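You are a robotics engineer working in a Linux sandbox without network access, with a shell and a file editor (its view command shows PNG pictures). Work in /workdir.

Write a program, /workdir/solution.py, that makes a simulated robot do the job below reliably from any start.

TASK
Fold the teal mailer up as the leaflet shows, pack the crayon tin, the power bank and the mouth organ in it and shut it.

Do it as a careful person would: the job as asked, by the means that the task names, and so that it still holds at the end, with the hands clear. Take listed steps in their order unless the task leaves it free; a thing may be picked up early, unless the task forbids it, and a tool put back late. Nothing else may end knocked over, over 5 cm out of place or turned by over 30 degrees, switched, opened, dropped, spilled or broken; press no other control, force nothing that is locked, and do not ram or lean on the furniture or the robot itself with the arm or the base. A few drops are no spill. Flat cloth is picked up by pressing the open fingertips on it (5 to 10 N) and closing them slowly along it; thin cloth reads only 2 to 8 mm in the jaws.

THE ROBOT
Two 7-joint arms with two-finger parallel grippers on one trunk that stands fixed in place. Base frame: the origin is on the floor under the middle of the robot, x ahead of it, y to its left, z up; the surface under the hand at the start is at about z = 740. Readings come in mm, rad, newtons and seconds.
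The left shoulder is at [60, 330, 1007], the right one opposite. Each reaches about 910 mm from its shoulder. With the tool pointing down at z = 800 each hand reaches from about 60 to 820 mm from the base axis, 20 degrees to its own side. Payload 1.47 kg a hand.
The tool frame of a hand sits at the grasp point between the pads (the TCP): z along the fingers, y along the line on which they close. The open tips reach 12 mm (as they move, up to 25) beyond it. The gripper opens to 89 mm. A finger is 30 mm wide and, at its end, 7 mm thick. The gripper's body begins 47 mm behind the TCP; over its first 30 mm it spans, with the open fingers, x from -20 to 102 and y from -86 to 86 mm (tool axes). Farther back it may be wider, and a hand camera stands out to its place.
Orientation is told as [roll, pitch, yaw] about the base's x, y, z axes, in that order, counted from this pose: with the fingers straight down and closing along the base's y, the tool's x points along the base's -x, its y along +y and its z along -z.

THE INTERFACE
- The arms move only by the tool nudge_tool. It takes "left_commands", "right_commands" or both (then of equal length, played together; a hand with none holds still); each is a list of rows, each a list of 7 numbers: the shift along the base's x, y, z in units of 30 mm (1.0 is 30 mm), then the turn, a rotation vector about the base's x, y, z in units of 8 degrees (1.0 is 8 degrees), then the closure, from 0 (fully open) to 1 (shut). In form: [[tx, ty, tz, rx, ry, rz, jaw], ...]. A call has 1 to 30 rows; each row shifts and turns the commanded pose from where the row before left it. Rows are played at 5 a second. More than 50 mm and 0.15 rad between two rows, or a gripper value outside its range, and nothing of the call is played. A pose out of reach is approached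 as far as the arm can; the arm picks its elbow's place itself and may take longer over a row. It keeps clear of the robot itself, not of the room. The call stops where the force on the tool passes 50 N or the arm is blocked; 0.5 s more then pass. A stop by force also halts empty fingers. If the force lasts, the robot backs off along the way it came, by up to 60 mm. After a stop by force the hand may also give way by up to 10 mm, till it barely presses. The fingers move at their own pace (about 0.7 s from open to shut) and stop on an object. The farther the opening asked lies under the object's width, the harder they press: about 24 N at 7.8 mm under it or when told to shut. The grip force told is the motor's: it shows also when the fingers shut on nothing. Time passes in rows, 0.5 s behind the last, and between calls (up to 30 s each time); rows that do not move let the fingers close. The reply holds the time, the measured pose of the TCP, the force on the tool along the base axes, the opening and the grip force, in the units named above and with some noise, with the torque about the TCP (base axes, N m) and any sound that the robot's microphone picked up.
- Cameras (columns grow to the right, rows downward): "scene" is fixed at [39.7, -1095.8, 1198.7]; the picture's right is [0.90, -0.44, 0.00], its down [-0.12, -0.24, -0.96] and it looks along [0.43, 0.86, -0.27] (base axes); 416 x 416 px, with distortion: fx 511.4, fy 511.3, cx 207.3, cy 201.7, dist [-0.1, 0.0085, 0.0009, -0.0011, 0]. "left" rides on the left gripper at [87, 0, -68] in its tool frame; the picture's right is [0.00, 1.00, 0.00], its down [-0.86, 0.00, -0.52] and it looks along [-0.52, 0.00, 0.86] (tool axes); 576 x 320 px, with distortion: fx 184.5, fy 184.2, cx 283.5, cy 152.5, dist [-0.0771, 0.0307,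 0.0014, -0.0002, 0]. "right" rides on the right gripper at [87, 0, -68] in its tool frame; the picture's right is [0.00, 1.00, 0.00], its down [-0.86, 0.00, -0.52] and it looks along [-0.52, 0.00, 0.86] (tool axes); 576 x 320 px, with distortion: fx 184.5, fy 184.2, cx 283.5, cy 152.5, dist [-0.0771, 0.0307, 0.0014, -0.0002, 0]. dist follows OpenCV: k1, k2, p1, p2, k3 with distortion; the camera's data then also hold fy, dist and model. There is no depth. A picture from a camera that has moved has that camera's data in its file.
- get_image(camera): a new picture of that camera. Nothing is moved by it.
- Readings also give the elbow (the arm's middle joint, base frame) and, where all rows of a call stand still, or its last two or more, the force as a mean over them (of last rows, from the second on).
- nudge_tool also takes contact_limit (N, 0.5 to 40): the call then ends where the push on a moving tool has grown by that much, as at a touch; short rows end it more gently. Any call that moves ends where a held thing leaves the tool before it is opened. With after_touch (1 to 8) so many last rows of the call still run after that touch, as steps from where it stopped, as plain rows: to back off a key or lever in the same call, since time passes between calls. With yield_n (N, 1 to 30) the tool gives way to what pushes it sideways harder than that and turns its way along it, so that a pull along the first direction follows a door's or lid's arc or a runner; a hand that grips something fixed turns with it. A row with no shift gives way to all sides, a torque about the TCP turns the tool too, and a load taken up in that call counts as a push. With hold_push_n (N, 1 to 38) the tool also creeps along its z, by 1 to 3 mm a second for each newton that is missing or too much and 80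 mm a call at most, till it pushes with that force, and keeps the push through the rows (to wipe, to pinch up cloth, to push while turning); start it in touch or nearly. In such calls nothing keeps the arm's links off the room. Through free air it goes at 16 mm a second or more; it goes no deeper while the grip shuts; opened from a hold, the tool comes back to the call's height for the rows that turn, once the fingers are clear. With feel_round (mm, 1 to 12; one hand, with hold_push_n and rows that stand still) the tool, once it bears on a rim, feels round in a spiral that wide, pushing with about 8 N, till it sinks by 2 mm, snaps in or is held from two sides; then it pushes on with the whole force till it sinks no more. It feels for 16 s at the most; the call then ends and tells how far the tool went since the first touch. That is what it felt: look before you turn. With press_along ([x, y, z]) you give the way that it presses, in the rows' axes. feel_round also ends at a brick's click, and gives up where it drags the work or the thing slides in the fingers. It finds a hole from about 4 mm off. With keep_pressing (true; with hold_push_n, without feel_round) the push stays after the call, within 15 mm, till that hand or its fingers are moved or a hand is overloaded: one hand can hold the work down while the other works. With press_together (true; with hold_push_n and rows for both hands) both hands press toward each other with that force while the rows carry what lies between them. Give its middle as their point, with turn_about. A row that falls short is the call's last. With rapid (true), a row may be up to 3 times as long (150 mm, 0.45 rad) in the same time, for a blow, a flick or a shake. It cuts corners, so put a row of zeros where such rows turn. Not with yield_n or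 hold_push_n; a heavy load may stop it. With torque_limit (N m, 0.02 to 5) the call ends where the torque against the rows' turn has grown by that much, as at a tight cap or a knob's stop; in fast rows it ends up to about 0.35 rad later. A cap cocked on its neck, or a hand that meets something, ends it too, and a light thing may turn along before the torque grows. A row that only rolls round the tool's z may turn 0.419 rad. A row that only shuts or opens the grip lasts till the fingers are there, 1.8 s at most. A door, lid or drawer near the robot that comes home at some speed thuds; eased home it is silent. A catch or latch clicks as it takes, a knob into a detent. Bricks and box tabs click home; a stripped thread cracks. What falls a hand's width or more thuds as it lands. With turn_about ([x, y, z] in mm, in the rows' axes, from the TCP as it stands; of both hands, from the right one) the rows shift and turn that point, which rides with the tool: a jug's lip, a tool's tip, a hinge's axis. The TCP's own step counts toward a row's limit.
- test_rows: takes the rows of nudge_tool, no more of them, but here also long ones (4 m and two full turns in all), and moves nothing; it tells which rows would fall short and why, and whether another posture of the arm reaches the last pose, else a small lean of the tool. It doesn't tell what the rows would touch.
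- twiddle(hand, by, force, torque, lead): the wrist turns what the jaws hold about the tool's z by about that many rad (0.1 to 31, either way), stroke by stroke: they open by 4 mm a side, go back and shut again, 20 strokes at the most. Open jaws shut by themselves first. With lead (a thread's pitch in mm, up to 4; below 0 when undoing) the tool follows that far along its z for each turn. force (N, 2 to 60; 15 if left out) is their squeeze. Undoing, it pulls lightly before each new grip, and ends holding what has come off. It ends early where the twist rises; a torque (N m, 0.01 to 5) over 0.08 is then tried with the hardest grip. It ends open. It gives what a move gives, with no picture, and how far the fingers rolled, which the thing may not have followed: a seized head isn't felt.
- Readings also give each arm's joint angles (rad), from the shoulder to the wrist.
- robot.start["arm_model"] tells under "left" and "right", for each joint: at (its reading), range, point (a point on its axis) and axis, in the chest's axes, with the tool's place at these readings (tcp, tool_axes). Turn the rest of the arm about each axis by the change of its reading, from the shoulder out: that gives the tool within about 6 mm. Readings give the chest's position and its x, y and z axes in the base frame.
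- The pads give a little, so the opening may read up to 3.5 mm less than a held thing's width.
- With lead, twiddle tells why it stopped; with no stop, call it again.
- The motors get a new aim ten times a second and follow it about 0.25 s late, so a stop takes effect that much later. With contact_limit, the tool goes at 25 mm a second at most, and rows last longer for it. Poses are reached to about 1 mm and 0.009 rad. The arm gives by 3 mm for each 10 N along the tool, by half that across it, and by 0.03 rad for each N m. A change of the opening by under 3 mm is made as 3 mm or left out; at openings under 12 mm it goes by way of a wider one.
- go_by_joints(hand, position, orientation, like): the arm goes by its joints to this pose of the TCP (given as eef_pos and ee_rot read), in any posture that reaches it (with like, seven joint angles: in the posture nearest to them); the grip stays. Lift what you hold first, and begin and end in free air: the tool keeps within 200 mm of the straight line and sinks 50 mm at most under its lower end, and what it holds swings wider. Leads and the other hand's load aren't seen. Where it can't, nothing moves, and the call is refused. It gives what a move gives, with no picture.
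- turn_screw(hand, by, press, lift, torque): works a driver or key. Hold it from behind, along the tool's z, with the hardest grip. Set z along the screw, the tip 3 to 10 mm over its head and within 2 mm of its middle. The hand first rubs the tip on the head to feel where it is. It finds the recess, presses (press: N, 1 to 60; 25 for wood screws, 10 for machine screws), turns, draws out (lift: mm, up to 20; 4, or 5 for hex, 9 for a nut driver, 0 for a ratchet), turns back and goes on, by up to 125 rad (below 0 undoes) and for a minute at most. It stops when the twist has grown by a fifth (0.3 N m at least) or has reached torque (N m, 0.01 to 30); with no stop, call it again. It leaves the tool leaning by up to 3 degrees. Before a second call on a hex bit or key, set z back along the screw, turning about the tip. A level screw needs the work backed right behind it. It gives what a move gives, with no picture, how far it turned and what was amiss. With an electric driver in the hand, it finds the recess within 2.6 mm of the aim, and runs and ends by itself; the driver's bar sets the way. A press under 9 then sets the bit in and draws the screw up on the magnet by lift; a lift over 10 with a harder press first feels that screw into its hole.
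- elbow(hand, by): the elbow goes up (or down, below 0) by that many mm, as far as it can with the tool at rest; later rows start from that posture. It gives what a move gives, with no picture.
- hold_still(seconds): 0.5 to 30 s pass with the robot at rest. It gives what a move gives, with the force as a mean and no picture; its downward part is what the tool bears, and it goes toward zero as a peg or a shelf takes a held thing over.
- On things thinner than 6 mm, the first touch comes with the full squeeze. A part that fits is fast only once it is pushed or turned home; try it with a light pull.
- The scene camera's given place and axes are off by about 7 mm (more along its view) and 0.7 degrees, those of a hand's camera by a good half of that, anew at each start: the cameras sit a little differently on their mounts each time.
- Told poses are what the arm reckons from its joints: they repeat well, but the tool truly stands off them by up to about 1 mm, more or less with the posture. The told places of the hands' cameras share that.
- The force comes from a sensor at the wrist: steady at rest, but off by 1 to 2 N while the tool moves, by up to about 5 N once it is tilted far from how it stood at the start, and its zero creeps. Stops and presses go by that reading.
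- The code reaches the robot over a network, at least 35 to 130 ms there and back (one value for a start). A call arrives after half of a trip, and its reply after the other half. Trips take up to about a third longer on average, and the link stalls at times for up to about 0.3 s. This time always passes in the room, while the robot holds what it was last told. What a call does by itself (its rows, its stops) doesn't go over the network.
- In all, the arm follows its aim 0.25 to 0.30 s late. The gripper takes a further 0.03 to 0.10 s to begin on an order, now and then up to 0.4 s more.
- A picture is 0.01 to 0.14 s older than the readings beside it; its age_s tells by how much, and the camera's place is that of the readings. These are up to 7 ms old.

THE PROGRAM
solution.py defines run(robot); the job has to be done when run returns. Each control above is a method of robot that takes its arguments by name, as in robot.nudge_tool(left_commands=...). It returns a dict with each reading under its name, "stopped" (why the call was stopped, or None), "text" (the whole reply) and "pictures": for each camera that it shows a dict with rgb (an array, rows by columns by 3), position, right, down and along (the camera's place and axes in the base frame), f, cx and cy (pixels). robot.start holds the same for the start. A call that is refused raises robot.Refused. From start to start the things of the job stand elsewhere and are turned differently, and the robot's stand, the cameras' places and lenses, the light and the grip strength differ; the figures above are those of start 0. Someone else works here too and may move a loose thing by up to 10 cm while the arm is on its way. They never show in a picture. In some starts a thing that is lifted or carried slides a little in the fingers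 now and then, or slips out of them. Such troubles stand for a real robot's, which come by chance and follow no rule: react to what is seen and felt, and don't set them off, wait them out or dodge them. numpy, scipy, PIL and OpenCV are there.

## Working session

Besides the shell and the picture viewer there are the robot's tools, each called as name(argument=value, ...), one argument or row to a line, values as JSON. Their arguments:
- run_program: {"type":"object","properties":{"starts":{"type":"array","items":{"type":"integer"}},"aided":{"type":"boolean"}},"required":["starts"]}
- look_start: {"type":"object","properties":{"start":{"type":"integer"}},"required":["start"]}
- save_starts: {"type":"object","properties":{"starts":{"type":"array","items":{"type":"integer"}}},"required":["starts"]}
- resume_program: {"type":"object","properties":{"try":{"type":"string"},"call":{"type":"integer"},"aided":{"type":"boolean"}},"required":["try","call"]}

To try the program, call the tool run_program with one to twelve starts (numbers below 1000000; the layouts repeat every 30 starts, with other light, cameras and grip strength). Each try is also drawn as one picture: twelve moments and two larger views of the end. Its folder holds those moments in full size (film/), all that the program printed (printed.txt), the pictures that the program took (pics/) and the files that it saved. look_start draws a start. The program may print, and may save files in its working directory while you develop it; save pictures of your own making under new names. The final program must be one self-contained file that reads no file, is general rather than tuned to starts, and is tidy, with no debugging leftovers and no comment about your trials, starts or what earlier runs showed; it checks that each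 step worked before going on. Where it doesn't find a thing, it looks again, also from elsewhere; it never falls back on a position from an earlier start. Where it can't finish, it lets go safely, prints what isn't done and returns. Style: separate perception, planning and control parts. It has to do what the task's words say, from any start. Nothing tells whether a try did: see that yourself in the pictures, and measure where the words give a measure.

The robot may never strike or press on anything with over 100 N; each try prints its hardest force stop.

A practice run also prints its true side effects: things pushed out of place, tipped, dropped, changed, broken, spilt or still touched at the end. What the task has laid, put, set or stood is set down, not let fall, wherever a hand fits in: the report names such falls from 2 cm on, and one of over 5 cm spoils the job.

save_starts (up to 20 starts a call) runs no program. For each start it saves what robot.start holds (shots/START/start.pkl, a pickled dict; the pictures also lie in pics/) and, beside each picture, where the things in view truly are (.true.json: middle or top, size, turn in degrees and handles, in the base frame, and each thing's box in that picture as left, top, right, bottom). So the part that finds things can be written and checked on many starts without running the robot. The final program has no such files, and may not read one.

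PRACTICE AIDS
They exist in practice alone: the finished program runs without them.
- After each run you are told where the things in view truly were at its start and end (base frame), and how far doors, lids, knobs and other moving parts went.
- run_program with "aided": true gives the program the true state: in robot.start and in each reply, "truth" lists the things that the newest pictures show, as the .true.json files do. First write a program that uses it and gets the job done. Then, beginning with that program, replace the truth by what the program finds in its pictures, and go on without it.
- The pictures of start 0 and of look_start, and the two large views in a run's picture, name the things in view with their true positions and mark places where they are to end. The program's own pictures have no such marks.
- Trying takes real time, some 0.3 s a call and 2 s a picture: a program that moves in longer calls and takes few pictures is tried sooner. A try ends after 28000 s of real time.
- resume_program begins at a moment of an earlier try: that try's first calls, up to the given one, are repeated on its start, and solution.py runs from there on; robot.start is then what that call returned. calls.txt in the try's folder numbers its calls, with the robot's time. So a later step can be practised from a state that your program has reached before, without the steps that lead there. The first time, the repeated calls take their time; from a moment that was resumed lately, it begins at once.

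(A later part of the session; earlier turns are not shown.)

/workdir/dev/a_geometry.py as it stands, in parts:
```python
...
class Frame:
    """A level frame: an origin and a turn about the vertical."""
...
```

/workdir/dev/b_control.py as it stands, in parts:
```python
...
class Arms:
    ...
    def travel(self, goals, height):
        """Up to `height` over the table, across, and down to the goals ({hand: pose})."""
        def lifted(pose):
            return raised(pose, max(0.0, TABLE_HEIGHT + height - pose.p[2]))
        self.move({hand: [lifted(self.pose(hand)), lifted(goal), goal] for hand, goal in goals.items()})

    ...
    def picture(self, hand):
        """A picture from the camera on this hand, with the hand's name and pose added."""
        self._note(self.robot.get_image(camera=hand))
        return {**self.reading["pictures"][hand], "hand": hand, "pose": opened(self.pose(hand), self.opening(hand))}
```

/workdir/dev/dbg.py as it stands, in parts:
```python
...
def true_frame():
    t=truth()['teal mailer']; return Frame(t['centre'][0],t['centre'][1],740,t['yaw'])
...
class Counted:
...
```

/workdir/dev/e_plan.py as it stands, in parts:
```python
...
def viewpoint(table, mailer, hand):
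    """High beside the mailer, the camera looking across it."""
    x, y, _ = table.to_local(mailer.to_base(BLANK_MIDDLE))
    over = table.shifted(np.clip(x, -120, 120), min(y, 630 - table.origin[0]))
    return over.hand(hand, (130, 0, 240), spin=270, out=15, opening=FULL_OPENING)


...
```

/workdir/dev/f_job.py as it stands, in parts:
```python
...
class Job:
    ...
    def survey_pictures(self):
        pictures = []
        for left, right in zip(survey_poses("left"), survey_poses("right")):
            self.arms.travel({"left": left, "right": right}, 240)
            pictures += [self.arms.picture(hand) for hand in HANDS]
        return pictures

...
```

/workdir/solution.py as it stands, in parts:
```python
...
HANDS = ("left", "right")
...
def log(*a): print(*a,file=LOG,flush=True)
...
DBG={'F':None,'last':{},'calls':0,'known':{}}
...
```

```bash
cd /workdir; cat dev/f_job.py dev/dbg.py dev/stub.py
```

```text
# ============================================================================================= job

class Job:
    """Folds, packs and shuts the mailer, and looks after each step whether it has worked."""

    def __init__(self, robot):
        self.arms = Arms(robot)
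        self.eyes = Eyes()
        self.table = self.free_depth = self.mailer = None
        self.folds = {name: 0.0 for name in PANELS}
        self.places = {}
        self.packed = []
        self.locked = set()
        self.held = None

    def steps(self):
        """Each step as what it is, its action, and the test that it is done."""
        def between(crease, low, high):
            return lambda: low <= self.folds[crease] <= high

        def doing(action, *arguments):
            return lambda: action(*arguments)

        steps = [("lay the blank out at the table's edge", self.lay_out, lambda: self.lies_at(FRONT_OVERHANGS)),
                 ("fold the back wall up", self.fold_back_wall, between("back", 70, 110)),
                 ("fold the front wall up", self.fold_front_wall, between("front", 70, 110))]
        for hand in ("right", "left"):
            steps += [(f"fold the {hand} front ear in", doing(self.fold_front_ear, hand),
                       between(f"{hand} front ear", 65, 130)),
                      (f"fold the {hand} back ear in", doing(self.fold_back_ear, hand),
                       between(f"{hand} back ear", 65, 130))]
        for hand in ("right", "left"):
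            steps.append((f"roll the {hand} side wall over and lock it", doing(self.roll_side_wall, hand),
                          doing(self.locked.__contains__, hand)))
        steps.append(("push the box onto the table", self.push_back, lambda: self.lies_at(self.packing_depth(), 25)))
        for thing in THINGS:
            steps.append((f"pack the {thing.name}", doing(self.pack, thing), doing(self.packed.__contains__, thing)))
        return steps + [("fold the tuck flap", self.crease_tuck, between("tuck", 65, 120)),
                        ("fold the wings", self.crease_wings,
                         lambda: min(self.folds[f"{hand} wing"] for hand in HANDS) > 80),
                        ("shut the lid", self.shut_lid, lambda: self.folds["lid"] > 82 and self.folds["tuck"] > 70)]

    def run(self):
        steps = self.steps()
        try:
            self.survey()
            while steps:
                self.attempt(*steps[0])
                steps.pop(0)
        except (Unfinished, Mishap, self.arms.robot.Refused) as trouble:
            self.let_go()
            print(f"Stopped: {trouble}. Not done: {'; '.join(what for what, _, _ in steps)}.")

    def attempt(self, what, action, done, tries=4):
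        for _ in range(tries):
            if done():
                return
            try:
                action()
            except Mishap as mishap:
                print(f"While trying to {what}: {mishap}")
                self.let_go()
                self.look(*self.loose_creases())
        if not done():
            raise Unfinished(f"could not {what}")

    def let_go(self):
        """Sets down what is carried, and takes both hands up and away."""
        arms = self.arms
        if self.held and arms.opening(self.held) > 15:
            arms.touch(self.held, raised(arms.pose(self.held), TABLE_HEIGHT - arms.tip(self.held)[2]), 4)
        self.held = None
        for hand in HANDS:
            here = opened(arms.pose(hand), min(FULL_OPENING, arms.opening(hand) + 12))
            if arms.tip(hand)[2] < TABLE_HEIGHT + 220:
                away = backed_off(here, 80)
                try:
                    arms.move({hand: [here, None, None, away, raised(away, 90)]}, speed=80)
                except Mishap as mishap:
                    print(f"While taking the {hand} hand away: {mishap}")

    # ----------------------------------------------------------------------------------- looking

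    def survey(self):
        """Looks over the whole table: for its edge, the blank and the things."""
        pictures = self.survey_pictures()
        self.mailer = self.eyes.find_blank(pictures)
        self.table, self.free_depth = self.eyes.find_table(pictures)
        self.note_things(pictures)

    def survey_pictures(self):
        pictures = []
        for left, right in zip(survey_poses("left"), survey_poses("right")):
            self.arms.travel({"left": left, "right": right}, 240)
            pictures += [self.arms.picture(hand) for hand in HANDS]
        return pictures

    def note_things(self, pictures):
        for thing in THINGS:
            if thing not in self.packed:
                self.places[thing] = self.eyes.find_thing(thing, pictures, self.mailer, self.folds)

    def loose_creases(self):
        return [name for name, panel in PANELS.items() if panel.parent and name.split()[0] not in self.locked
                or name.endswith("wing")]

    def look(self, *creases, **expected):
        """Measures from above where the mailer lies and how far the named creases are folded."""
        self.arms.travel({hand: viewpoint(self.table, self.mailer, hand) for hand in HANDS}, 235)
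        pictures = [self.arms.picture(hand) for hand in HANDS]
        self.mailer, self.folds = self.eyes.measure_mailer(pictures, self.mailer, self.folds, creases)

    def lies_at(self, depth, tolerance=4.0):
        x, y, yaw = self.table.place_of(self.mailer)
        return abs(x) < 60 and abs(y - depth) < tolerance and abs(yaw) < tolerance / 2

    def packing_depth(self):
        return max(480 - self.table.origin[0], 70.0)

    # ---------------------------------------------------------------------------- moving things

    def pick(self, thing, nearest_spin):
        """Takes a thing by its long sides and lifts it just clear of the others. Returns the hand."""
        arms = self.arms
        for _ in range(5):
            if self.places[thing] is None:
                self.note_things(self.survey_pictures())
                continue
            place = self.places[thing]
            hand = "right" if self.table.place_of(place)[0] > 0 else "left"
            grasp = upright(self.table, hand, place.origin + [0, 0, 4], place.yaw, nearest_spin, thing.width)
            arms.travel({hand: opened(raised(grasp, 75), FULL_OPENING), OTHER[hand]: self.aside(OTHER[hand])}, 215)
            seen = self.places[thing] = self.eyes.find_thing(thing, [arms.picture(hand)], self.mailer, self.folds)
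            if seen and np.linalg.norm(seen.origin - place.origin) < 20 and abs(wrap(seen.yaw - place.yaw, 180)) < 20:
                break
        else:
            raise Mishap(f"the {thing.name} was not found")
        grasp = Pose(grasp.p + seen.origin - place.origin, turn("z", wrap(seen.yaw - place.yaw, 180)) @ grasp.R,
                     thing.width + 22)
        arms.move({hand: [raised(grasp, 28), None]}, speed=150)
        arms.touch(hand, grasp, 8)
        if arms.pose(hand).p[2] > grasp.p[2] + 6:
            raise Mishap(f"the fingers met something beside the {thing.name}")
        arms.set_opening(hand, thing.width - 8)
        self.held = hand
        arms.move({hand: [opened(raised(grasp, 24), thing.width - 8), None]}, speed=80, carrying=True)
        self.check_grip(thing)
        return hand

    def aside(self, hand):
        pose = viewpoint(self.table, self.mailer, hand)
        return shifted(pose, self.table, x=SIDE[hand] * 90)

    def check_grip(self, thing):
        if abs(self.arms.opening(self.held) - thing.width + 1) > 5:
            raise Mishap(f"the {thing.name} is not in the fingers")

    def set_down(self, thing, pose):
        """Lowers the held thing until it stands, which should be at `pose`, and lets go."""
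        arms, hand = self.arms, self.held
        self.check_grip(thing)
        arms.touch(hand, raised(pose, -5), 3)
        if arms.pose(hand).p[2] > pose.p[2] + 12:
            return False
        arms.set_opening(hand, thing.width + 10)
        self.held = None
        arms.move({hand: [raised(arms.pose(hand), 90)]}, speed=120)
        return True

    def clear_space(self):
        """Moves the things that lie in the way of the blank or the hands to the side."""
        for thing in THINGS:
            place = self.places[thing]
            if place and abs(self.table.place_of(place)[0]) < WORK_HALF_WIDTH:
                hand = self.pick(thing, 180)
                others = [frame for other, frame in self.places.items() if frame and other != thing]
                spot = parking_place(self.table, self.places[thing], self.mailer, others)
                here = self.arms.pose(hand)
                over = here._replace(p=np.array([*spot.origin[:2], here.p[2]]))
                self.arms.move({hand: [over, None]}, speed=150, carrying=True)
                self.places[thing] = Frame(*spot.origin, self.places[thing].yaw)
                if not self.set_down(thing, raised(over, -24)):
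                    raise Mishap(f"the {thing.name} did not reach the table")

    def pack(self, thing):
        """Lays a thing on those already in the box: the wide ones from front to back, the narrow one across."""
        arms = self.arms
        spin = 0 if thing.width > 35 else 270
        hand = self.pick(thing, 65 if spin == 0 else 205)
        level = CARD + sum(other.height for other in self.packed) + 4

        def at(x, z):
            return opened(self.mailer.hand(hand, (x, 4, z), spin=spin, opening=thing.width), thing.width - 8)
        beside, high = at(175, 28), BOX_HEIGHT + 14
        turned = arms.pose(hand)._replace(R=beside.R)
        arms.move({hand: [turned, beside]}, speed=150, carrying=True)
        self.check_grip(thing)
        arms.picture(hand)
        arms.move({hand: [at(175, high), at(0, high), None]}, speed=150, carrying=True)
        if not self.set_down(thing, at(0, level)):
            arms.move({hand: [at(0, high + 15), at(200, high + 15), at(200, 40)]}, speed=120, carrying=True)
            self.places[thing] = self.mailer.shifted(SIDE[hand] * 200, 4, 90 + spin)
            raise Mishap(f"the {thing.name} met the box's rim")
        arms.picture(hand)
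        self.packed.append(thing)
        self.look()

    # --------------------------------------------------------------------------- moving the mailer

    def lay_out(self):
        """Turns the blank until its lid points away from the robot and its front wall overhangs the table."""
        self.clear_space()
        self.look()
        for _ in range(12):
            if TurningPlanner.arrived(*self.table.place_of(self.mailer), slack=12):
                break
            obstacles = [frame for frame in self.places.values() if frame]
            strokes = TurningPlanner(self.table, self.free_depth, obstacles).plan(self.mailer)
            if not strokes:
                raise Mishap("there is no room to turn the blank")
            self.swing(strokes[0])
        else:
            raise Mishap("the blank does not come round")
        self.slide_to(FRONT_OVERHANGS)

    def swing(self, stroke):
        arms, pusher, pinner = self.arms, stroke.hand, OTHER[stroke.hand]
        pin, way = stroke_ways(self.table, self.mailer, stroke)
        arms.travel({pinner: raised(pin, 60), pusher: raised(way[0], 60)}, 200)
        arms.move({pinner: [raised(pin, 8)], pusher: [raised(way[0], 8)]}, speed=120)
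        arms.move({pinner: [pin], pusher: [way[0]]}, speed=30)
        arms.move({pinner: [None], pusher: way[1:]}, speed=55)
        arms.move({pinner: [raised(pin, 40)], pusher: [raised(way[-1], 40)]})
        swung = self.mailer.shifted(stroke.pin.real, stroke.pin.imag, stroke.angle)
        self.mailer = swung.shifted(-stroke.pin.real, -stroke.pin.imag)
        self.look()

    def slide_to(self, depth):
        """Both hands draw or push the mailer by its side flaps, square to the table, to `depth` behind the edge."""
        for _ in range(3):
            if self.lies_at(depth):
                return
            x, y, yaw = self.table.place_of(self.mailer)
            aim = depth if abs(y - depth) > 3 + 1.5 * abs(yaw) else depth - np.sign(depth - y) * (8 + 2 * abs(yaw))
            if abs(y - depth) <= 3 + 1.5 * abs(yaw):
                aim = y + np.sign(y - depth or 1) * (8 + 2 * abs(yaw))
            goal, sense = self.table.shifted(x, aim), np.sign(aim - y)
            starts = {hand: side_flap_push(self.mailer, hand, sense, 9) for hand in HANDS}
            self.arms.travel({hand: raised(starts[hand], 8) for hand in HANDS}, 215)
            self.arms.move({hand: [starts[hand]] for hand in HANDS}, speed=30)
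            self.arms.move({hand: [side_flap_push(goal, hand, sense), None] for hand in HANDS}, speed=40)
            ends = {hand: side_flap_push(goal, hand, sense, 5) for hand in HANDS}
            self.arms.move({hand: [ends[hand], raised(ends[hand], 60)] for hand in HANDS})
            self.mailer = goal
            self.look()

    def push_back(self):
        """Both hands push the box by its front wall to where it is packed and shut."""
        arms, box = self.arms, self.mailer
        x, y, _ = self.table.place_of(box)
        goal = self.table.shifted(x, max(y + 5, self.packing_depth()))
        arms.travel({hand: raised(front_wall_push(box, hand, 14), 95) for hand in HANDS}, 200)
        arms.move({hand: [front_wall_push(box, hand, 14)] for hand in HANDS}, speed=120)
        arms.move({hand: [front_wall_push(goal, hand, 0), None] for hand in HANDS}, speed=50)
        arms.move({hand: [front_wall_push(goal, hand, 14), raised(front_wall_push(goal, hand, 14), 100)]
                   for hand in HANDS})
        self.mailer = goal
        self.look("lid")

    # ------------------------------------------------------------------------------------ folding

    def hold(self, hand, pose, force):
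        self.arms.move({hand: [raised(pose, 25), raised(pose, 6)]}, speed=150)
        self.arms.move({hand: [raised(pose, -1)]}, speed=30)
        self.arms.hold_down(hand, force)

    def fold_back_wall(self):
        """Pressing the overhang rocks the lid off the table; the right hand takes its wing and folds the wall over."""
        arms, box = self.arms, self.mailer
        self.slide_to(FRONT_OVERHANGS)
        box = self.mailer
        edge, tilt = -self.table.place_of(box)[1], 16.0
        lever = LID_HINGE_Y - edge

        def rocker(z):
            return box.hand("left", (50, edge - 22, z), at=FAR_EDGE)

        def holder(z):
            return box.hand("left", (55, -42, z), spin=10, front=20, at=CAMERA_EDGE)
        grip = wing_grip(box, "right", (edge + lever * cos(tilt), lever * sin(tilt)), tilt, 60)
        arms.travel({"left": rocker(12), "right": backed_off(grip, 75)}, 150)
        arms.move({"left": [rocker(-9.5), None]}, speed=15)
        arms.move({"left": [None], "right": [grip]}, speed=100)
        arms.move({"left": [None], "right": [opened(grip, 0)]})
        arms.move({"left": [rocker(40), holder(45), holder(22)]}, speed=150)
        arms.move({"left": [holder(2)], "right": back_wall_way(box, [34], [30])}, speed=20)
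< truncated lines 299-306 >
...    arms.move({"right": back_wall_way(box, backs, np.interp(backs, [92, 156], [56, 82])) + [None]}, speed=60)
        arms.set_opening("right", 30)
        arms.move({"right": [backed_off(arms.pose("right"), 80)]})
        arms.lift("left", 30)
        self.folds.update({"back": UPRIGHT, "lid": -42, "left back ear": -42, "right back ear": -42})
        self.look("back", "lid", "left back ear", "right back ear")

    def fold_front_wall(self):
        arms, box = self.arms, self.mailer
        holder = box.hand("left", (58, 20, CARD))
        way = front_wall_way(box, [-12])
        start = shifted(way[0], box, y=-22)
        arms.travel({"left": box.hand("left", (110, -20, 200)), "right": box.hand("right", (130, -100, 200))}, 200)
        arms.move({"left": [raised(holder, 120), raised(holder, 40)],
                   "right": [box.hand("right", (120, -120, 100), spin=10, front=10), raised(start, 50)]})
        self.hold("left", holder, 30)
        arms.move({"right": [start, None] + way}, speed=100)
        for begin, end in ((-12, 135), (135, 148), (148, 153)):
            arms.move({"right": front_wall_way(box, sweep(begin, end)) + [None]}, speed=50)
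        arms.wait(20)
        way = front_wall_way(box, sweep(153, 68))
        arms.move({"right": way + [raised(way[-1], 60)]}, speed=80)
        arms.lift("left", 90)
        self.folds.update({"front": UPRIGHT, "left front ear": -24, "right front ear": -24})
        self.look("front", "left front ear", "right front ear")

    def fold_front_ear(self, hand):
        arms, box, other = self.arms, self.mailer, OTHER[hand]
        holder, way = floor_hold(box, other), front_ear_way(box, hand, [-42])
        arms.travel({other: raised(holder, 80), hand: raised(way[0], 80)}, 215)
        self.hold(other, holder, 25)
        arms.move({hand: way + [None]})
        arms.move({hand: front_ear_way(box, hand, sweep(-42, 151, 7)[1:]) + [None]}, speed=60)
        arms.wait(10)
        way = front_ear_way(box, hand, sweep(151, 70, 7))
        arms.move({hand: way + [raised(way[-1], 70)]}, speed=100)
        arms.move({hand: [box.hand(hand, (170, -50, 150), spin=150)], other: [raised(holder, 90)]})
        self.folds[f"{hand} front ear"] = UPRIGHT
        self.look("front", f"{hand} front ear")

    def fold_back_ear(self, hand):
        arms, box, other = self.arms, self.mailer, OTHER[hand]
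        holder = floor_hold(box, other)

        def behind(x, y):
            return behind_back_ear(box, hand, x, y)
        arms.travel({other: raised(holder, 80), hand: raised(behind(195, 118), 20)}, 215)
        self.hold(other, holder, 25)
        arms.move({hand: [behind(170, 118), behind(124, 118), None]})
        arms.move({hand: [behind(126, 70)] + back_ear_way(box, hand, sweep(45, 90, 12)) + [None]}, speed=50)
        arms.move({hand: back_ear_way(box, hand, sweep(90, 153, 12)[1:]) + [None]}, speed=50)
        arms.wait(10)
        way = back_ear_way(box, hand, sweep(153, 70, 12))
        arms.move({hand: way + [backed_off(way[-1], 80)]}, speed=100)
        arms.lift(other, 90)
        self.folds[f"{hand} back ear"] = UPRIGHT
        self.look("back", "lid", f"{hand} back ear")

    def roll_side_wall(self, hand):
        """Lifts the side flap where it overhangs, rolls it over the ears and presses its tabs home."""
        arms, other, outward = self.arms, OTHER[hand], SIDE[hand]
        if not self.locked:
            self.slide_to(SIDES_OVERHANG)
        box = self.mailer
        holder, way = floor_hold(box, other), flap_lift_way(box, hand, [-12])
        start = shifted(way[0], box, x=outward * 22)
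        arms.travel({other: raised(holder, 80), hand: raised(start, 60)}, 215)
        self.hold(other, holder, 25)
        arms.move({hand: [start, None] + way}, speed=80)
        arms.move({hand: flap_lift_way(box, hand, sweep(-12, 20)[1:]) + [None]}, speed=60)
        arms.move({hand: flap_lift_way(box, hand, sweep(20, 128)[1:]) + [None]}, speed=70)
        arms.wait(3)
        way = flap_lift_way(box, hand, sweep(128, 40)[1:])
        arms.move({hand: way + [shifted(way[-1], box, x=outward * 110)]}, speed=120)

        clicks = arms.clicks
        way = flap_roll_way(box, hand)
        arms.move({hand: [shifted(way[0], box, x=outward * 25, z=10), way[0]]}, speed=100)
        arms.move({hand: way[1:] + [None]}, speed=50)
        arms.move({hand: [straddle(box, hand, z, ROLL_OPENING, 2.3) for z in (60, 22)] + [None]}, speed=25)
        for opening in (24, 13, 13):
            arms.move({hand: [straddle(box, hand, 22, opening, 0.5), None, None]}, speed=30)
        arms.move({hand: [opened(straddle(box, hand, 22, 10, 0), 8), None, None]}, speed=30)
        arms.move({hand: [opened(arms.pose(hand), 40), None, None]})
        arms.move({hand: [raised(arms.pose(hand), 70)]}, speed=60)
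        self.press_wall_top(hand)
        arms.lift(other, 90)
        self.folds.update({f"{hand} {part}": UPRIGHT for part in ("outer", "top", "inner")})
        if arms.clicks > clicks:
            self.locked.add(hand)
        self.look("lid", f"{hand} outer")

    def press_wall_top(self, hand):
        arms = self.arms
        top = self.mailer.hand(hand, (87, -2, BOX_HEIGHT + 2), spin=180, front=5)
        arms.move({hand: [raised(top, 25), None, None, raised(top, 6)]}, speed=100)
        for depth in (1, 4, 7):
            if arms.force(hand)[2] < 15:
                arms.move({hand: [raised(top, -depth), None]}, speed=20)
        arms.move({hand: [raised(top, 40)]}, speed=60)

    def crease_tuck(self):
        arms, box, lid = self.arms, self.mailer, self.folds["lid"]
        holder, grip = wall_hold(box), opened(tuck_grip(box, lid, 0), 50)
        arms.travel({"left": raised(holder, 60), "right": backed_off(grip, 90)}, 230)
        self.hold("left", holder, 10)
        arms.move({"right": [grip, None]}, speed=100)
        arms.set_opening("right", 0)
        arms.move({"right": [tuck_grip(box, lid, tuck) for tuck in sweep(0, 142, 7)[1:]] + [None]}, speed=80)
        arms.wait(15)
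        arms.move({"right": [tuck_grip(box, lid, tuck) for tuck in sweep(142, 88, 7)[1:]] + [None]}, speed=80)
        arms.set_opening("right", 20)
        arms.move({"right": [backed_off(arms.pose("right"), 100)], "left": [raised(holder, 60)]})
        self.folds.update({"tuck": 85, "right wing": -12})
        self.look("lid", "tuck", "right wing")

    def crease_wings(self):
        """Both hands bend the wings up, then take them from the side and clamp them against the lid."""
        arms, box, lid = self.arms, self.mailer, self.folds["lid"]

        def both(way, speed):
            arms.move({hand: way(hand) + [None] for hand in HANDS}, speed=speed)

        def pinch(*states):
            return lambda hand: [wing_pinch(box, hand, lid, *np.atleast_1d(state)) for state in states]

        def clamp(*states):
            return lambda hand: [wing_clamp(box, hand, lid, *state) for state in states]
        arms.travel({hand: backed_off(wing_pinch(box, hand, lid, 0, 50), 70) for hand in HANDS}, 215)
        both(pinch((0, 50)), 100)
        arms.move({hand: pinch(0)(hand) for hand in HANDS})
        both(pinch(*sweep(0, 93, 7)[1:]), 100)
        arms.wait(5)
        both(pinch(*sweep(93, 56, 7)[1:]), 100)
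        arms.move({hand: pinch((56, 20))(hand) for hand in HANDS})
        both(lambda hand: [backed_off(arms.pose(hand), 50)] + clamp((160, 8, 38), (130, 8, 38))(hand), 200)
        both(clamp((95, 8, 38), (75, 1, 31), (50, 0, 30)), 50)
        both(clamp((50, 0, 15), (50, 0, 15)), 30)
        arms.wait(12)
        both(clamp((50, 2, 32), (85, 4, 34), (160, 4, 34)), 60)
        self.folds.update({"left wing": 96, "right wing": 96})
        self.look("lid", "tuck", "left wing", "right wing")

    def shut_lid(self):
        """The right hand brings the lid over, squeezes the tuck flap behind the front wall and presses it home."""
        arms, box, lid = self.arms, self.mailer, min(self.folds["lid"], 45)

        def tongs(*state):
            return lid_tongs(box, *state)

        def reach(angle):
            return np.interp(angle, [-40, 0, 50], [100, 92, 62])
        holder, start = wall_hold(box), shifted(tongs(lid, reach(lid)), box, y=14)
        arms.travel({"left": raised(holder, 60), "right": raised(start, 80)}, 230)
        self.hold("left", holder, 10)
        arms.move({"right": [start]}, speed=100)
        arms.move({"right": [tongs(angle, reach(angle)) for angle in sweep(lid, 50, 8)] + [None]}, speed=60)
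        for state in ((50, 62, None, 80), (50, 62, None, 70), (51, 61, 98), (53, 58, 112)):
            arms.move({"right": [opened(tongs(*state), arms.asked["right"]), None, tongs(*state), None]}, speed=30)
        for state in ((57, 54, 114), (62, 49, 113), (68, 42, 108)):
            arms.move({"right": [tongs(*state), None]}, speed=30)
        opening = arms.asked["right"]

        def pressing(y, z):
            return box.hand("right", (0, y - opening / 2, z), spin=270, opening=opening)
        arms.move({"right": [pressing(6, 80), pressing(-8, 78), pressing(-30, 74), None]}, speed=30)
        for z in (70, 68, 66):
            if arms.force("right")[2] < 8:
                arms.move({"right": [pressing(-32, z), None]}, speed=30)
        arms.wait(10)
        arms.move({"right": [pressing(-32, 140)], "left": [None, raised(holder, 60)]}, speed=60)
        self.folds.update({"lid": UPRIGHT, "tuck": UPRIGHT})
        self.look("lid", "tuck")


def run(robot):
    Job(robot).run()

import pickle,sys,time,traceback
LOG=open('log.txt','w')
def log(*a): print(*a,file=LOG,flush=True)
SHORT={'left':'L','right':'R','front':'f','back':'b','wall':'W','ear':'E','outer':'o','inner':'i','top':'t','lid':'Lid','wing':'Wg','tuck':'Tk','flap':''}
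DBG={'F':None,'last':{},'calls':0,'known':{},'job':None,'n':0}
def sh(k): return ''.join(SHORT.get(w,w) for w in k.split()).replace('LidWg','Wg')
def truth(a=None):
    for t in (a or DBG['job'].arms).reading.get('truth',[]): DBG['known'][t['name'].replace('teal mailer ','')]=t
    return DBG['known']
def true_folds():
    m={'front wall':'front','back wall':'back','tuck flap':'tuck'}
    return {m.get(k,k.replace(' wall top',' top').replace(' wall','').replace(' lid wing',' wing')):t['now'] for k,t in truth().items() if 'now' in t}
def angs(a,all=False):
    now={sh(k):t['now'] for k,t in sorted(truth(a).items()) if 'now' in t}
    ch={k:v for k,v in now.items() if abs(v-(0 if all else DBG['last'].get(k,0)))>1.5}
    DBG['last'].update(ch)
    return ' '.join('%s=%.0f'%kv for kv in ch.items())
def true_frame():
    t=truth()['teal mailer']; return Frame(t['centre'][0],t['centre'][1],740,t['yaw'])
def I(v): return ','.join('%.0f'%(x+1e-9) for x in v).replace('-0,','0,')
def st(a,tag,hs=HANDS,j=False):
    F=DBG['job'].mailer or Frame(0,0,740,0)
    o=['#%d %.0fs'%(DBG['calls'],a.reading['clock']),tag]
    for h in hs:
        o.append(f"{h[0]}({I(F.to_local(a.tip(h)))})")
        f=F.R.T@a.force(h)
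        if np.linalg.norm(f)>2.5: o.append(f"F({I(f)})")
        if 1<a.opening(h)<87: o.append('o%.0f'%a.opening(h))
        J=np.degrees(a.reading[h+'_joint angles'])
        if j or J[5]<5 or abs(J[6])>170: o.append('J'+I(J))
    T=truth(a); m=T.get('teal mailer')
    if m:
        s='M(%s)y%.0f t%.0f'%(I(F.to_local(m['centre'])),wrap(m['yaw']-F.yaw),m['tilt'])
        if s!=DBG.get('M'): o.append(s)
        DBG['M']=s
    for t in THINGS:
        if t.name in T:
            c=np.array(T[t.name]['centre'])
            if np.linalg.norm(c-DBG.get(t.name,0))>4: o.append('%s(%s)y%.0f t%.0f'%(t.name.split()[1],I(c),T[t.name]['yaw'],T[t.name]['tilt'])); DBG[t.name]=c
    o.append(angs(a))
    if a.reading.get('stopped'): o.append('STOP '+a.reading['stopped'][:70])
    o+=DBG.pop('sounds',[])
    log(*o)
def _wrap(name):
    f=getattr(Arms,name)
    def g(self,*args,**kw):
        fr=sys._getframe(1)
        while fr.f_code.co_name in('travel','lift','set_opening','both','g','hold'): fr=fr.f_back
        hs=list(args[0]) if name=='move' else [args[0]] if name in('hold_down','touch') else []
        try: return f(self,*args,**kw)
        finally: st(self,'%s:%s'%(fr.f_code.co_name[:12],name[:4] if name!='move' else fr.f_lineno),hs)
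    setattr(Arms,name,g)
for _n in('move','hold_down','wait','touch'): _wrap(_n)
_picture=Arms.picture
def picture(self,hand):
    p=_picture(self,hand); J=DBG['job']; fr=sys._getframe(1)
    while fr.f_code.co_name.startswith('<'): fr=fr.f_back
    q={**p,'pose':tuple(p['pose']),'rgb':cv2.imencode('.png',np.ascontiguousarray(p['rgb']))[1],'truth':dict(truth(self)),'fresh':[t['name'] for t in self.reading.get('truth',[])],'who':fr.f_code.co_name+'<'+fr.f_back.f_code.co_name,'guess':J.mailer and (*J.mailer.origin,J.mailer.yaw),'folds':dict(J.folds),'call':DBG['calls']}
    with open('pictures.pkl','ab') as f: pickle.dump(q,f)
    return p
Arms.picture=picture
class Counted:
    def __init__(s,r,n=0): s.r=r; s.start=r.start; s.Refused=r.Refused; DBG['calls']=n
    def __getattr__(s,k):
        f=getattr(s.r,k)
        def g(**kw):
            DBG['calls']+=1; r=f(**kw)
            DBG.setdefault('sounds',[]).extend('SOUND '+l[:60] for l in r.get('text','').split('\n') if 'heard' in l)
            return r
        return g
_attempt=Job.attempt
def attempt(self,what,*a,**k):
    log('==== #%d'%DBG['calls'],what,angs(self.arms,True)); save_state(self,what); return _attempt(self,what,*a,**k)
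Job.attempt=attempt
def save_state(J,what):
    fr=lambda f:f and (*f.origin,f.yaw)
    S={'what':what,'table':fr(J.table),'mailer':fr(J.mailer),'folds':dict(J.folds),'places':{t.name:fr(f) for t,f in J.places.items()},'packed':[t.name for t in J.packed],'locked':list(J.locked),'asked':dict(J.arms.asked),'known':DBG['known'],'depth':J.free_depth(np.arange(-500,501,20.)),'eyes':getattr(J.eyes,'mounts',None)}
    pickle.dump(S,open('state%d.pkl'%DBG['calls'],'wb'))
def load_state(J,path):
    S=pickle.load(open(path,'rb')); fr=lambda f:f and Frame(*f); th={t.name:t for t in THINGS}
    J.table=fr(S['table']); J.mailer=fr(S['mailer']); J.folds=S['folds']; J.places={th[n]:fr(f) for n,f in S['places'].items()}
    J.packed+=[th[n] for n in S['packed']]; J.locked|=set(S['locked']); J.arms.asked=S['asked']; DBG['known']=S['known']
    J.free_depth=lambda x:np.interp(x,np.arange(-500,501,20.),S['depth'])
    if S['eyes'] is not None: J.eyes.mounts=S['eyes']
    steps=J.steps(); i=[s[0] for s in steps].index(S['what']); J.steps=lambda:steps[i:]; J.survey=lambda:None
class TruthEyes(Eyes):
    def find_blank(s,p): return true_frame()
    def measure_mailer(s,p,frame,folds,creases):
        T=true_folds(); return true_frame(),{**folds,**{c:T[c] for c in creases if c in T}}
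    def find_thing(s,thing,p,*a):
        t=truth().get(thing.name); return t and Frame(*t['centre'][:2],740,t['yaw'])
def run(robot):
    J=DBG['job']=Job(Counted(robot)); J.eyes=TruthEyes(); J.run(); log('END',angs(J.arms,True))
```

```bash
cd /workdir; cat dev/vis.py; ls shots/14 shots/14/pics; python3 -c "
import json;d=json.load(open('shots/14/pics/000_right.true.json'));print(str(d)[:2500])"; ls; sed -n 1,60p dev/kin.py
```

```text
import numpy as np, cv2, pickle
def project(p,P):
    d=np.asarray(P,float)-p['position']
    z=d@p['along']; zz=np.where(z>1e-3,z,np.nan)
    x=d@p['right']/zz; y=d@p['down']/zz
    k1,k2,p1,p2,k3=p['dist']; r2=x*x+y*y
    g=1+k1*r2+k2*r2*r2+k3*r2**3
    u=x*g+2*p1*x*y+p2*(r2+2*x*x); v=y*g+p1*(r2+2*y*y)+2*p2*x*y
    return np.stack([p['f']*u+p['cx'],p['fy']*v+p['cy']],-1)
def ortho(p,c,yaw,xr,yr,z,s=2):
    xs=np.arange(xr[0],xr[1],1/s); ys=np.arange(yr[1],yr[0],-1/s)
    X,Y=np.meshgrid(xs,ys); a=np.radians(yaw)
    P=np.stack([c[0]+X*np.cos(a)-Y*np.sin(a),c[1]+X*np.sin(a)+Y*np.cos(a),X*0+z],-1)
    uv=np.nan_to_num(project(p,P),nan=-9).astype(np.float32)
    return cv2.remap(p['rgb'],uv[...,0],uv[...,1],cv2.INTER_CUBIC)
def grid(im,xr,yr,s,st=20):
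    im=im.copy()
    for x in range(int(np.ceil(xr[0]/st))*st,xr[1],st):
        u=int((x-xr[0])*s); cv2.line(im,(u,0),(u,8),(255,255,0),1); cv2.putText(im,str(x),(u-12,20),0,0.35,(255,255,255),1)
        for y in range(int(np.ceil(yr[0]/st))*st,yr[1],st):
            v=int((yr[1]-y)*s); im[v-1:v+1,u-1:u+1]=(255,0,0)
    for y in range(int(np.ceil(yr[0]/st))*st,yr[1],st):
        v=int((yr[1]-y)*s); cv2.putText(im,str(y),(2,v+4),0,0.35,(255,255,255),1)
    return im
shots/14:
pics
start.pkl

shots/14/pics:
000_left.json
000_left.png
000_left.true.json
000_right.json
000_right.png
000_right.true.json
000_scene.json
000_scene.png
000_scene.true.json
{'time_s': 0.0, 'things': [{'name': 'teal mailer', 'centre': [439.0, 1.0, 741.0], 'size': [186.0, 113.0, 3.0], 'yaw': -110.0, 'tilt': 0, 'foot_top_z': [740.0, 743.0], 'box': [318, 51, 422, 134]}, {'name': 'crayon tin', 'centre': [649.0, -248.0, 748.0], 'size': [88.0, 50.0, 16.0], 'yaw': -6.0, 'tilt': 0, 'foot_top_z': [740.0, 756.0], 'box': [248, 161, 269, 192]}, {'name': 'teal mailer inside', 'top': [443.0, 0.0, 743.0], 'size': [142.0, 86.0], 'yaw': -110.0}, {'name': 'power bank', 'centre': [496.0, -311.0, 748.0], 'size': [90.0, 45.0, 16.0], 'yaw': 132.0, 'tilt': 0, 'foot_top_z': [740.0, 756.0], 'box': [205, 103, 246, 142]}, {'name': 'mouth organ', 'centre': [455.0, 364.0, 749.0], 'size': [100.0, 27.0, 18.0], 'yaw': 91.0, 'tilt': 0, 'foot_top_z': [740.0, 758.0], 'box': [503, 96, 578, 113]}, {'name': 'teal mailer left outer wall', 'centre': [483.0, 119.0, 741.0], 'moves': 'turns', 'axis': [0.94, -0.35, 0.0], 'pivot': [471.0, 88.0, 741.0], 'now': -0.0, 'shut_open': [90.0, 0.0], 'box': [388, 88, 444, 143]}, {'name': 'teal mailer left front ear', 'centre': [397.0, 139.0, 741.0], 'handles': [[407.0, 156.0, 741.0]], 'moves': 'turns',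 'axis': [0.94, -0.35, 0.0], 'pivot': [386.0, 116.0, 741.0], 'now': -0.0, 'shut_open': [90.0, 0.0], 'box': [420, 56, 455, 95]}, {'name': 'teal mailer left wall top', 'centre': [495.0, 153.0, 741.0], 'moves': 'turns', 'axis': [0.94, -0.35, 0.0], 'pivot': [494.0, 149.0, 741.0], 'now': 0.0, 'shut_open': [90.0, 0.0], 'box': [411, 100, 445, 142]}, {'name': 'teal mailer left inner wall', 'centre': [507.0, 186.0, 741.0], 'handles': [[516.0, 209.0, 741.0]], 'moves': 'turns', 'axis': [0.94, -0.35, 0.0], 'pivot': [496.0, 156.0, 741.0], 'now': 0.0, 'shut_open': [90.0, 0.0], 'box': [412, 101, 465, 149]}, {'name': 'teal mailer left back ear', 'centre': [561.0, 79.0, 741.0], 'handles': [[564.0, 98.0, 741.0]], 'moves': 'turns', 'axis': [0.94, -0.35, 0.0], 'pivot': [554.0, 54.0, 741.0], 'now': 0.0, 'shut_open': [90.0, 0.0], 'box': [373, 134, 403, 157]}, {'name': 'teal mailer front wall', 'centre': [356.0, 32.0, 741.0], 'moves': 'turns', 'axis': [0.35, 0.94, 0.0], 'pivot': [386.0, 21.0, 741.0], 'now': 0.0, 'shut_open': [90.0, 0.0], 'box': [344, 13, 443, 88]}, {'name': 'teal mailer back wall', 'centre': [523.0, -30.0, 741.0], 'moves': 'turns', 'axis': [-0.35, -0.94, 0.0], 'pivot': [492.0, -19.0, 741.0], 'now': -0.0, 'shut_open': [90.0, 0.0], 'box': [307, 107, 388, 155]}, {'name': 'teal mailer left lid wing', 'centre': [641.0, 39.0, 741.0], 'handles': 
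__pycache__
dev
lg
m_scene0.png
m_scene1.png
m_scene2.png
mk
pics
runs
shots
show_true.py
solution.py
start0
summ.py
z.png
z2.png
import pickle,numpy as np
from scipy.spatial.transform import Rotation as Rot
exec(''.join(open('/workdir/dev/'+f).read() for f in('a_geometry.py','b_control.py','c_model.py','e_plan.py')))
S=pickle.load(open('/workdir/shots/14/start.pkl','rb'))
CH=np.array([0,0,1007.])
def rod(a,t):
    K=np.array([[0,-a[2],a[1]],[a[2],0,-a[0]],[-a[1],a[0],0]]); return np.eye(3)+np.sin(t)*K+(1-np.cos(t))*K@K
class Arm:
    def __init__(s,h):
        m=S['arm_model'][h]; s.h=h; s.at=np.array(m['at']); s.P=np.array(m['point'])+CH; s.A=np.array(m['axis']); s.A/=np.linalg.norm(s.A,axis=1)[:,None]
        s.t=np.array(m['tcp'])+CH; s.T=np.array(m['tool_axes']).T; s.rng=np.array(m['range']); s.q=s.at.copy()
    def fk(s,q):
        R=np.eye(3); o=np.zeros(3); P=[];A=[]
        for i in range(7):
            p=R@s.P[i]+o; a=R@s.A[i]; P.append(p);A.append(a)
            D=rod(a,q[i]-s.at[i]); R=D@R; o=D@(o-p)+p
        return R@s.t+o,R@s.T,np.array(P),np.array(A)
    def step(s,pose,it=6):
        q=s.q
        for k in range(it):
            p,R,P,A=s.fk(q)
            J=np.vstack([np.cross(A,p-P).T/300,A.T]); e=np.r_[(pose.p-p)/300,Rot.from_matrix(pose.R@R.T).as_rotvec()]
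            Ji=J.T@np.linalg.inv(J@J.T+1e-4*np.eye(6))
            g=np.zeros(7); g[:3]=np.cross(A[:3],P[3]-P[:3])[:,2]/300
            dq=Ji@e+(np.eye(7)-Ji@J)@g*(0.3 if k<it-2 else 0)
            dq*=min(1,0.3/max(abs(dq).max(),1e-9)); q=q+dq
        s.q=q; p,R,P,A=s.fk(q); s.wrist=P[4]; s.elbow=P[3]; return np.linalg.norm(p-pose.p)
    def follow(s,way,show=True,tags=None):
        for n,g in enumerate(way):
            if g is None: continue
            p,R,_,_=s.fk(s.q); l0,t0=split_attitude(s.h,R); l1,t1=split_attitude(s.h,g.R)
            N=int(max(np.linalg.norm(g.p-p)/25,np.linalg.norm(l1-l0)/0.08,abs(t1-t0)/6))+1
            Q=[]
            for k in range(1,N+1):
                e=s.step(Pose(p+(g.p-p)*k/N,join_attitude(l0+(l1-l0)*k/N,t0+(t1-t0)*k/N),0)); Q.append(s.q)
            Q=np.degrees(Q); lim=np.degrees(s.rng); m=min((Q-lim[:,0]).min(),(lim[:,1]-Q).min())
            if show: print(s.h[0],(tags[n] if tags else n),np.round(Q[-1]).astype(int).tolist(),'margin %.0f minJ6 %.0f err %.0f'%(m,Q[:,5].min(),e),'wrist',np.round(s.wrist).astype(int).tolist())
def home(h,spin=120): 
    a=Arm(h); a.follow([Frame(470,0,740,-90).hand(h,(230,0,270),spin=spin)],show=False); return a
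# ---- collision model
def sd_box(P,c,h):
    d=np.abs(P-c)-h; return np.linalg.norm(np.maximum(d,0),axis=1)+np.minimum(d.max(1),0)
def sd_seg(P,a,b,r):
    a=np.array(a,float);b=np.array(b,float); t=np.clip((P-a)@(b-a)/((b-a)@(b-a)),0,1); return np.linalg.norm(P-a-t[:,None]*(b-a),axis=1)-r
def sd_cyl(P,r,z0,z1):
    d=np.stack([np.hypot(P[:,0],P[:,1])-r,np.abs(P[:,2]-(z0+z1)/2)-abs(z1-z0)/2],1); return np.linalg.norm(np.maximum(d,0),axis=1)+np.minimum(d.max(1),0)
def hand_sd(pose,P):
    L=(P-pose.p)@pose.R; e=tip_length(pose.opening); w=pose.opening/2
    d=e-L[:,2]; y=np.abs(L[:,1]); t=np.interp(d,[0,12,60,75],[5,14,40,44])
    f=np.stack([np.abs(L[:,0])-15.7,w-y,(y-w-t)*0.85,-d,L[:,2]*-1-50],1)
    fin=np.linalg.norm(np.maximum(f,0),axis=1)+np.minimum(f.max(1),0)
    return {'finger':fin,'housing':np.minimum(sd_box(L,[0,0,-70],np.array([23,50,23])),sd_cyl(L,37,-150,-80)),
      'block':sd_box(L,[-44,0,-98],np.array([11,20,20])),'cam':np.minimum(sd_seg(L,[94,-2,-80],[94,2,-80],17),sd_seg(L,[94,0,-80],[37,0,-135],7)),'wrist':sd_cyl(L,46,-260,-150)}
def panel_pts():
    out={}
    for n,p in PANELS.items():
        o=np.array(p.outline,float); pts=[]
        for a,b in zip(o,np.roll(o,-1,0)):
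            k=int(np.linalg.norm(b-a)/2.5)+1; pts+=list(a+(b-a)*np.arange(k)[:,None]/k)
        g=np.stack(np.meshgrid(np.arange(o[:,0].min(),o[:,0].max(),4),np.arange(o[:,1].min(),o[:,1].max(),4)),-1).reshape(-1,2)
```

```bash
cd /workdir; cat > dev/d_eyes.py <<'EOF'

class Eyes:
    pass
EOF
cat > dev/x1.py <<'EOF'
def run(robot):
    J=DBG['job']=Job(Counted(robot))
    t0=time.time()
    J.survey_pictures()
    J.mailer=true_frame(); J.table=Frame(350,0,740,-90)
    J.arms.travel({hand: viewpoint(J.table, J.mailer, hand) for hand in HANDS}, 235)
    for h in HANDS: J.arms.picture(h)
    log('real',t0,time.time())
EOF
./mk dev/x1.py
```

```text
(no output)
```

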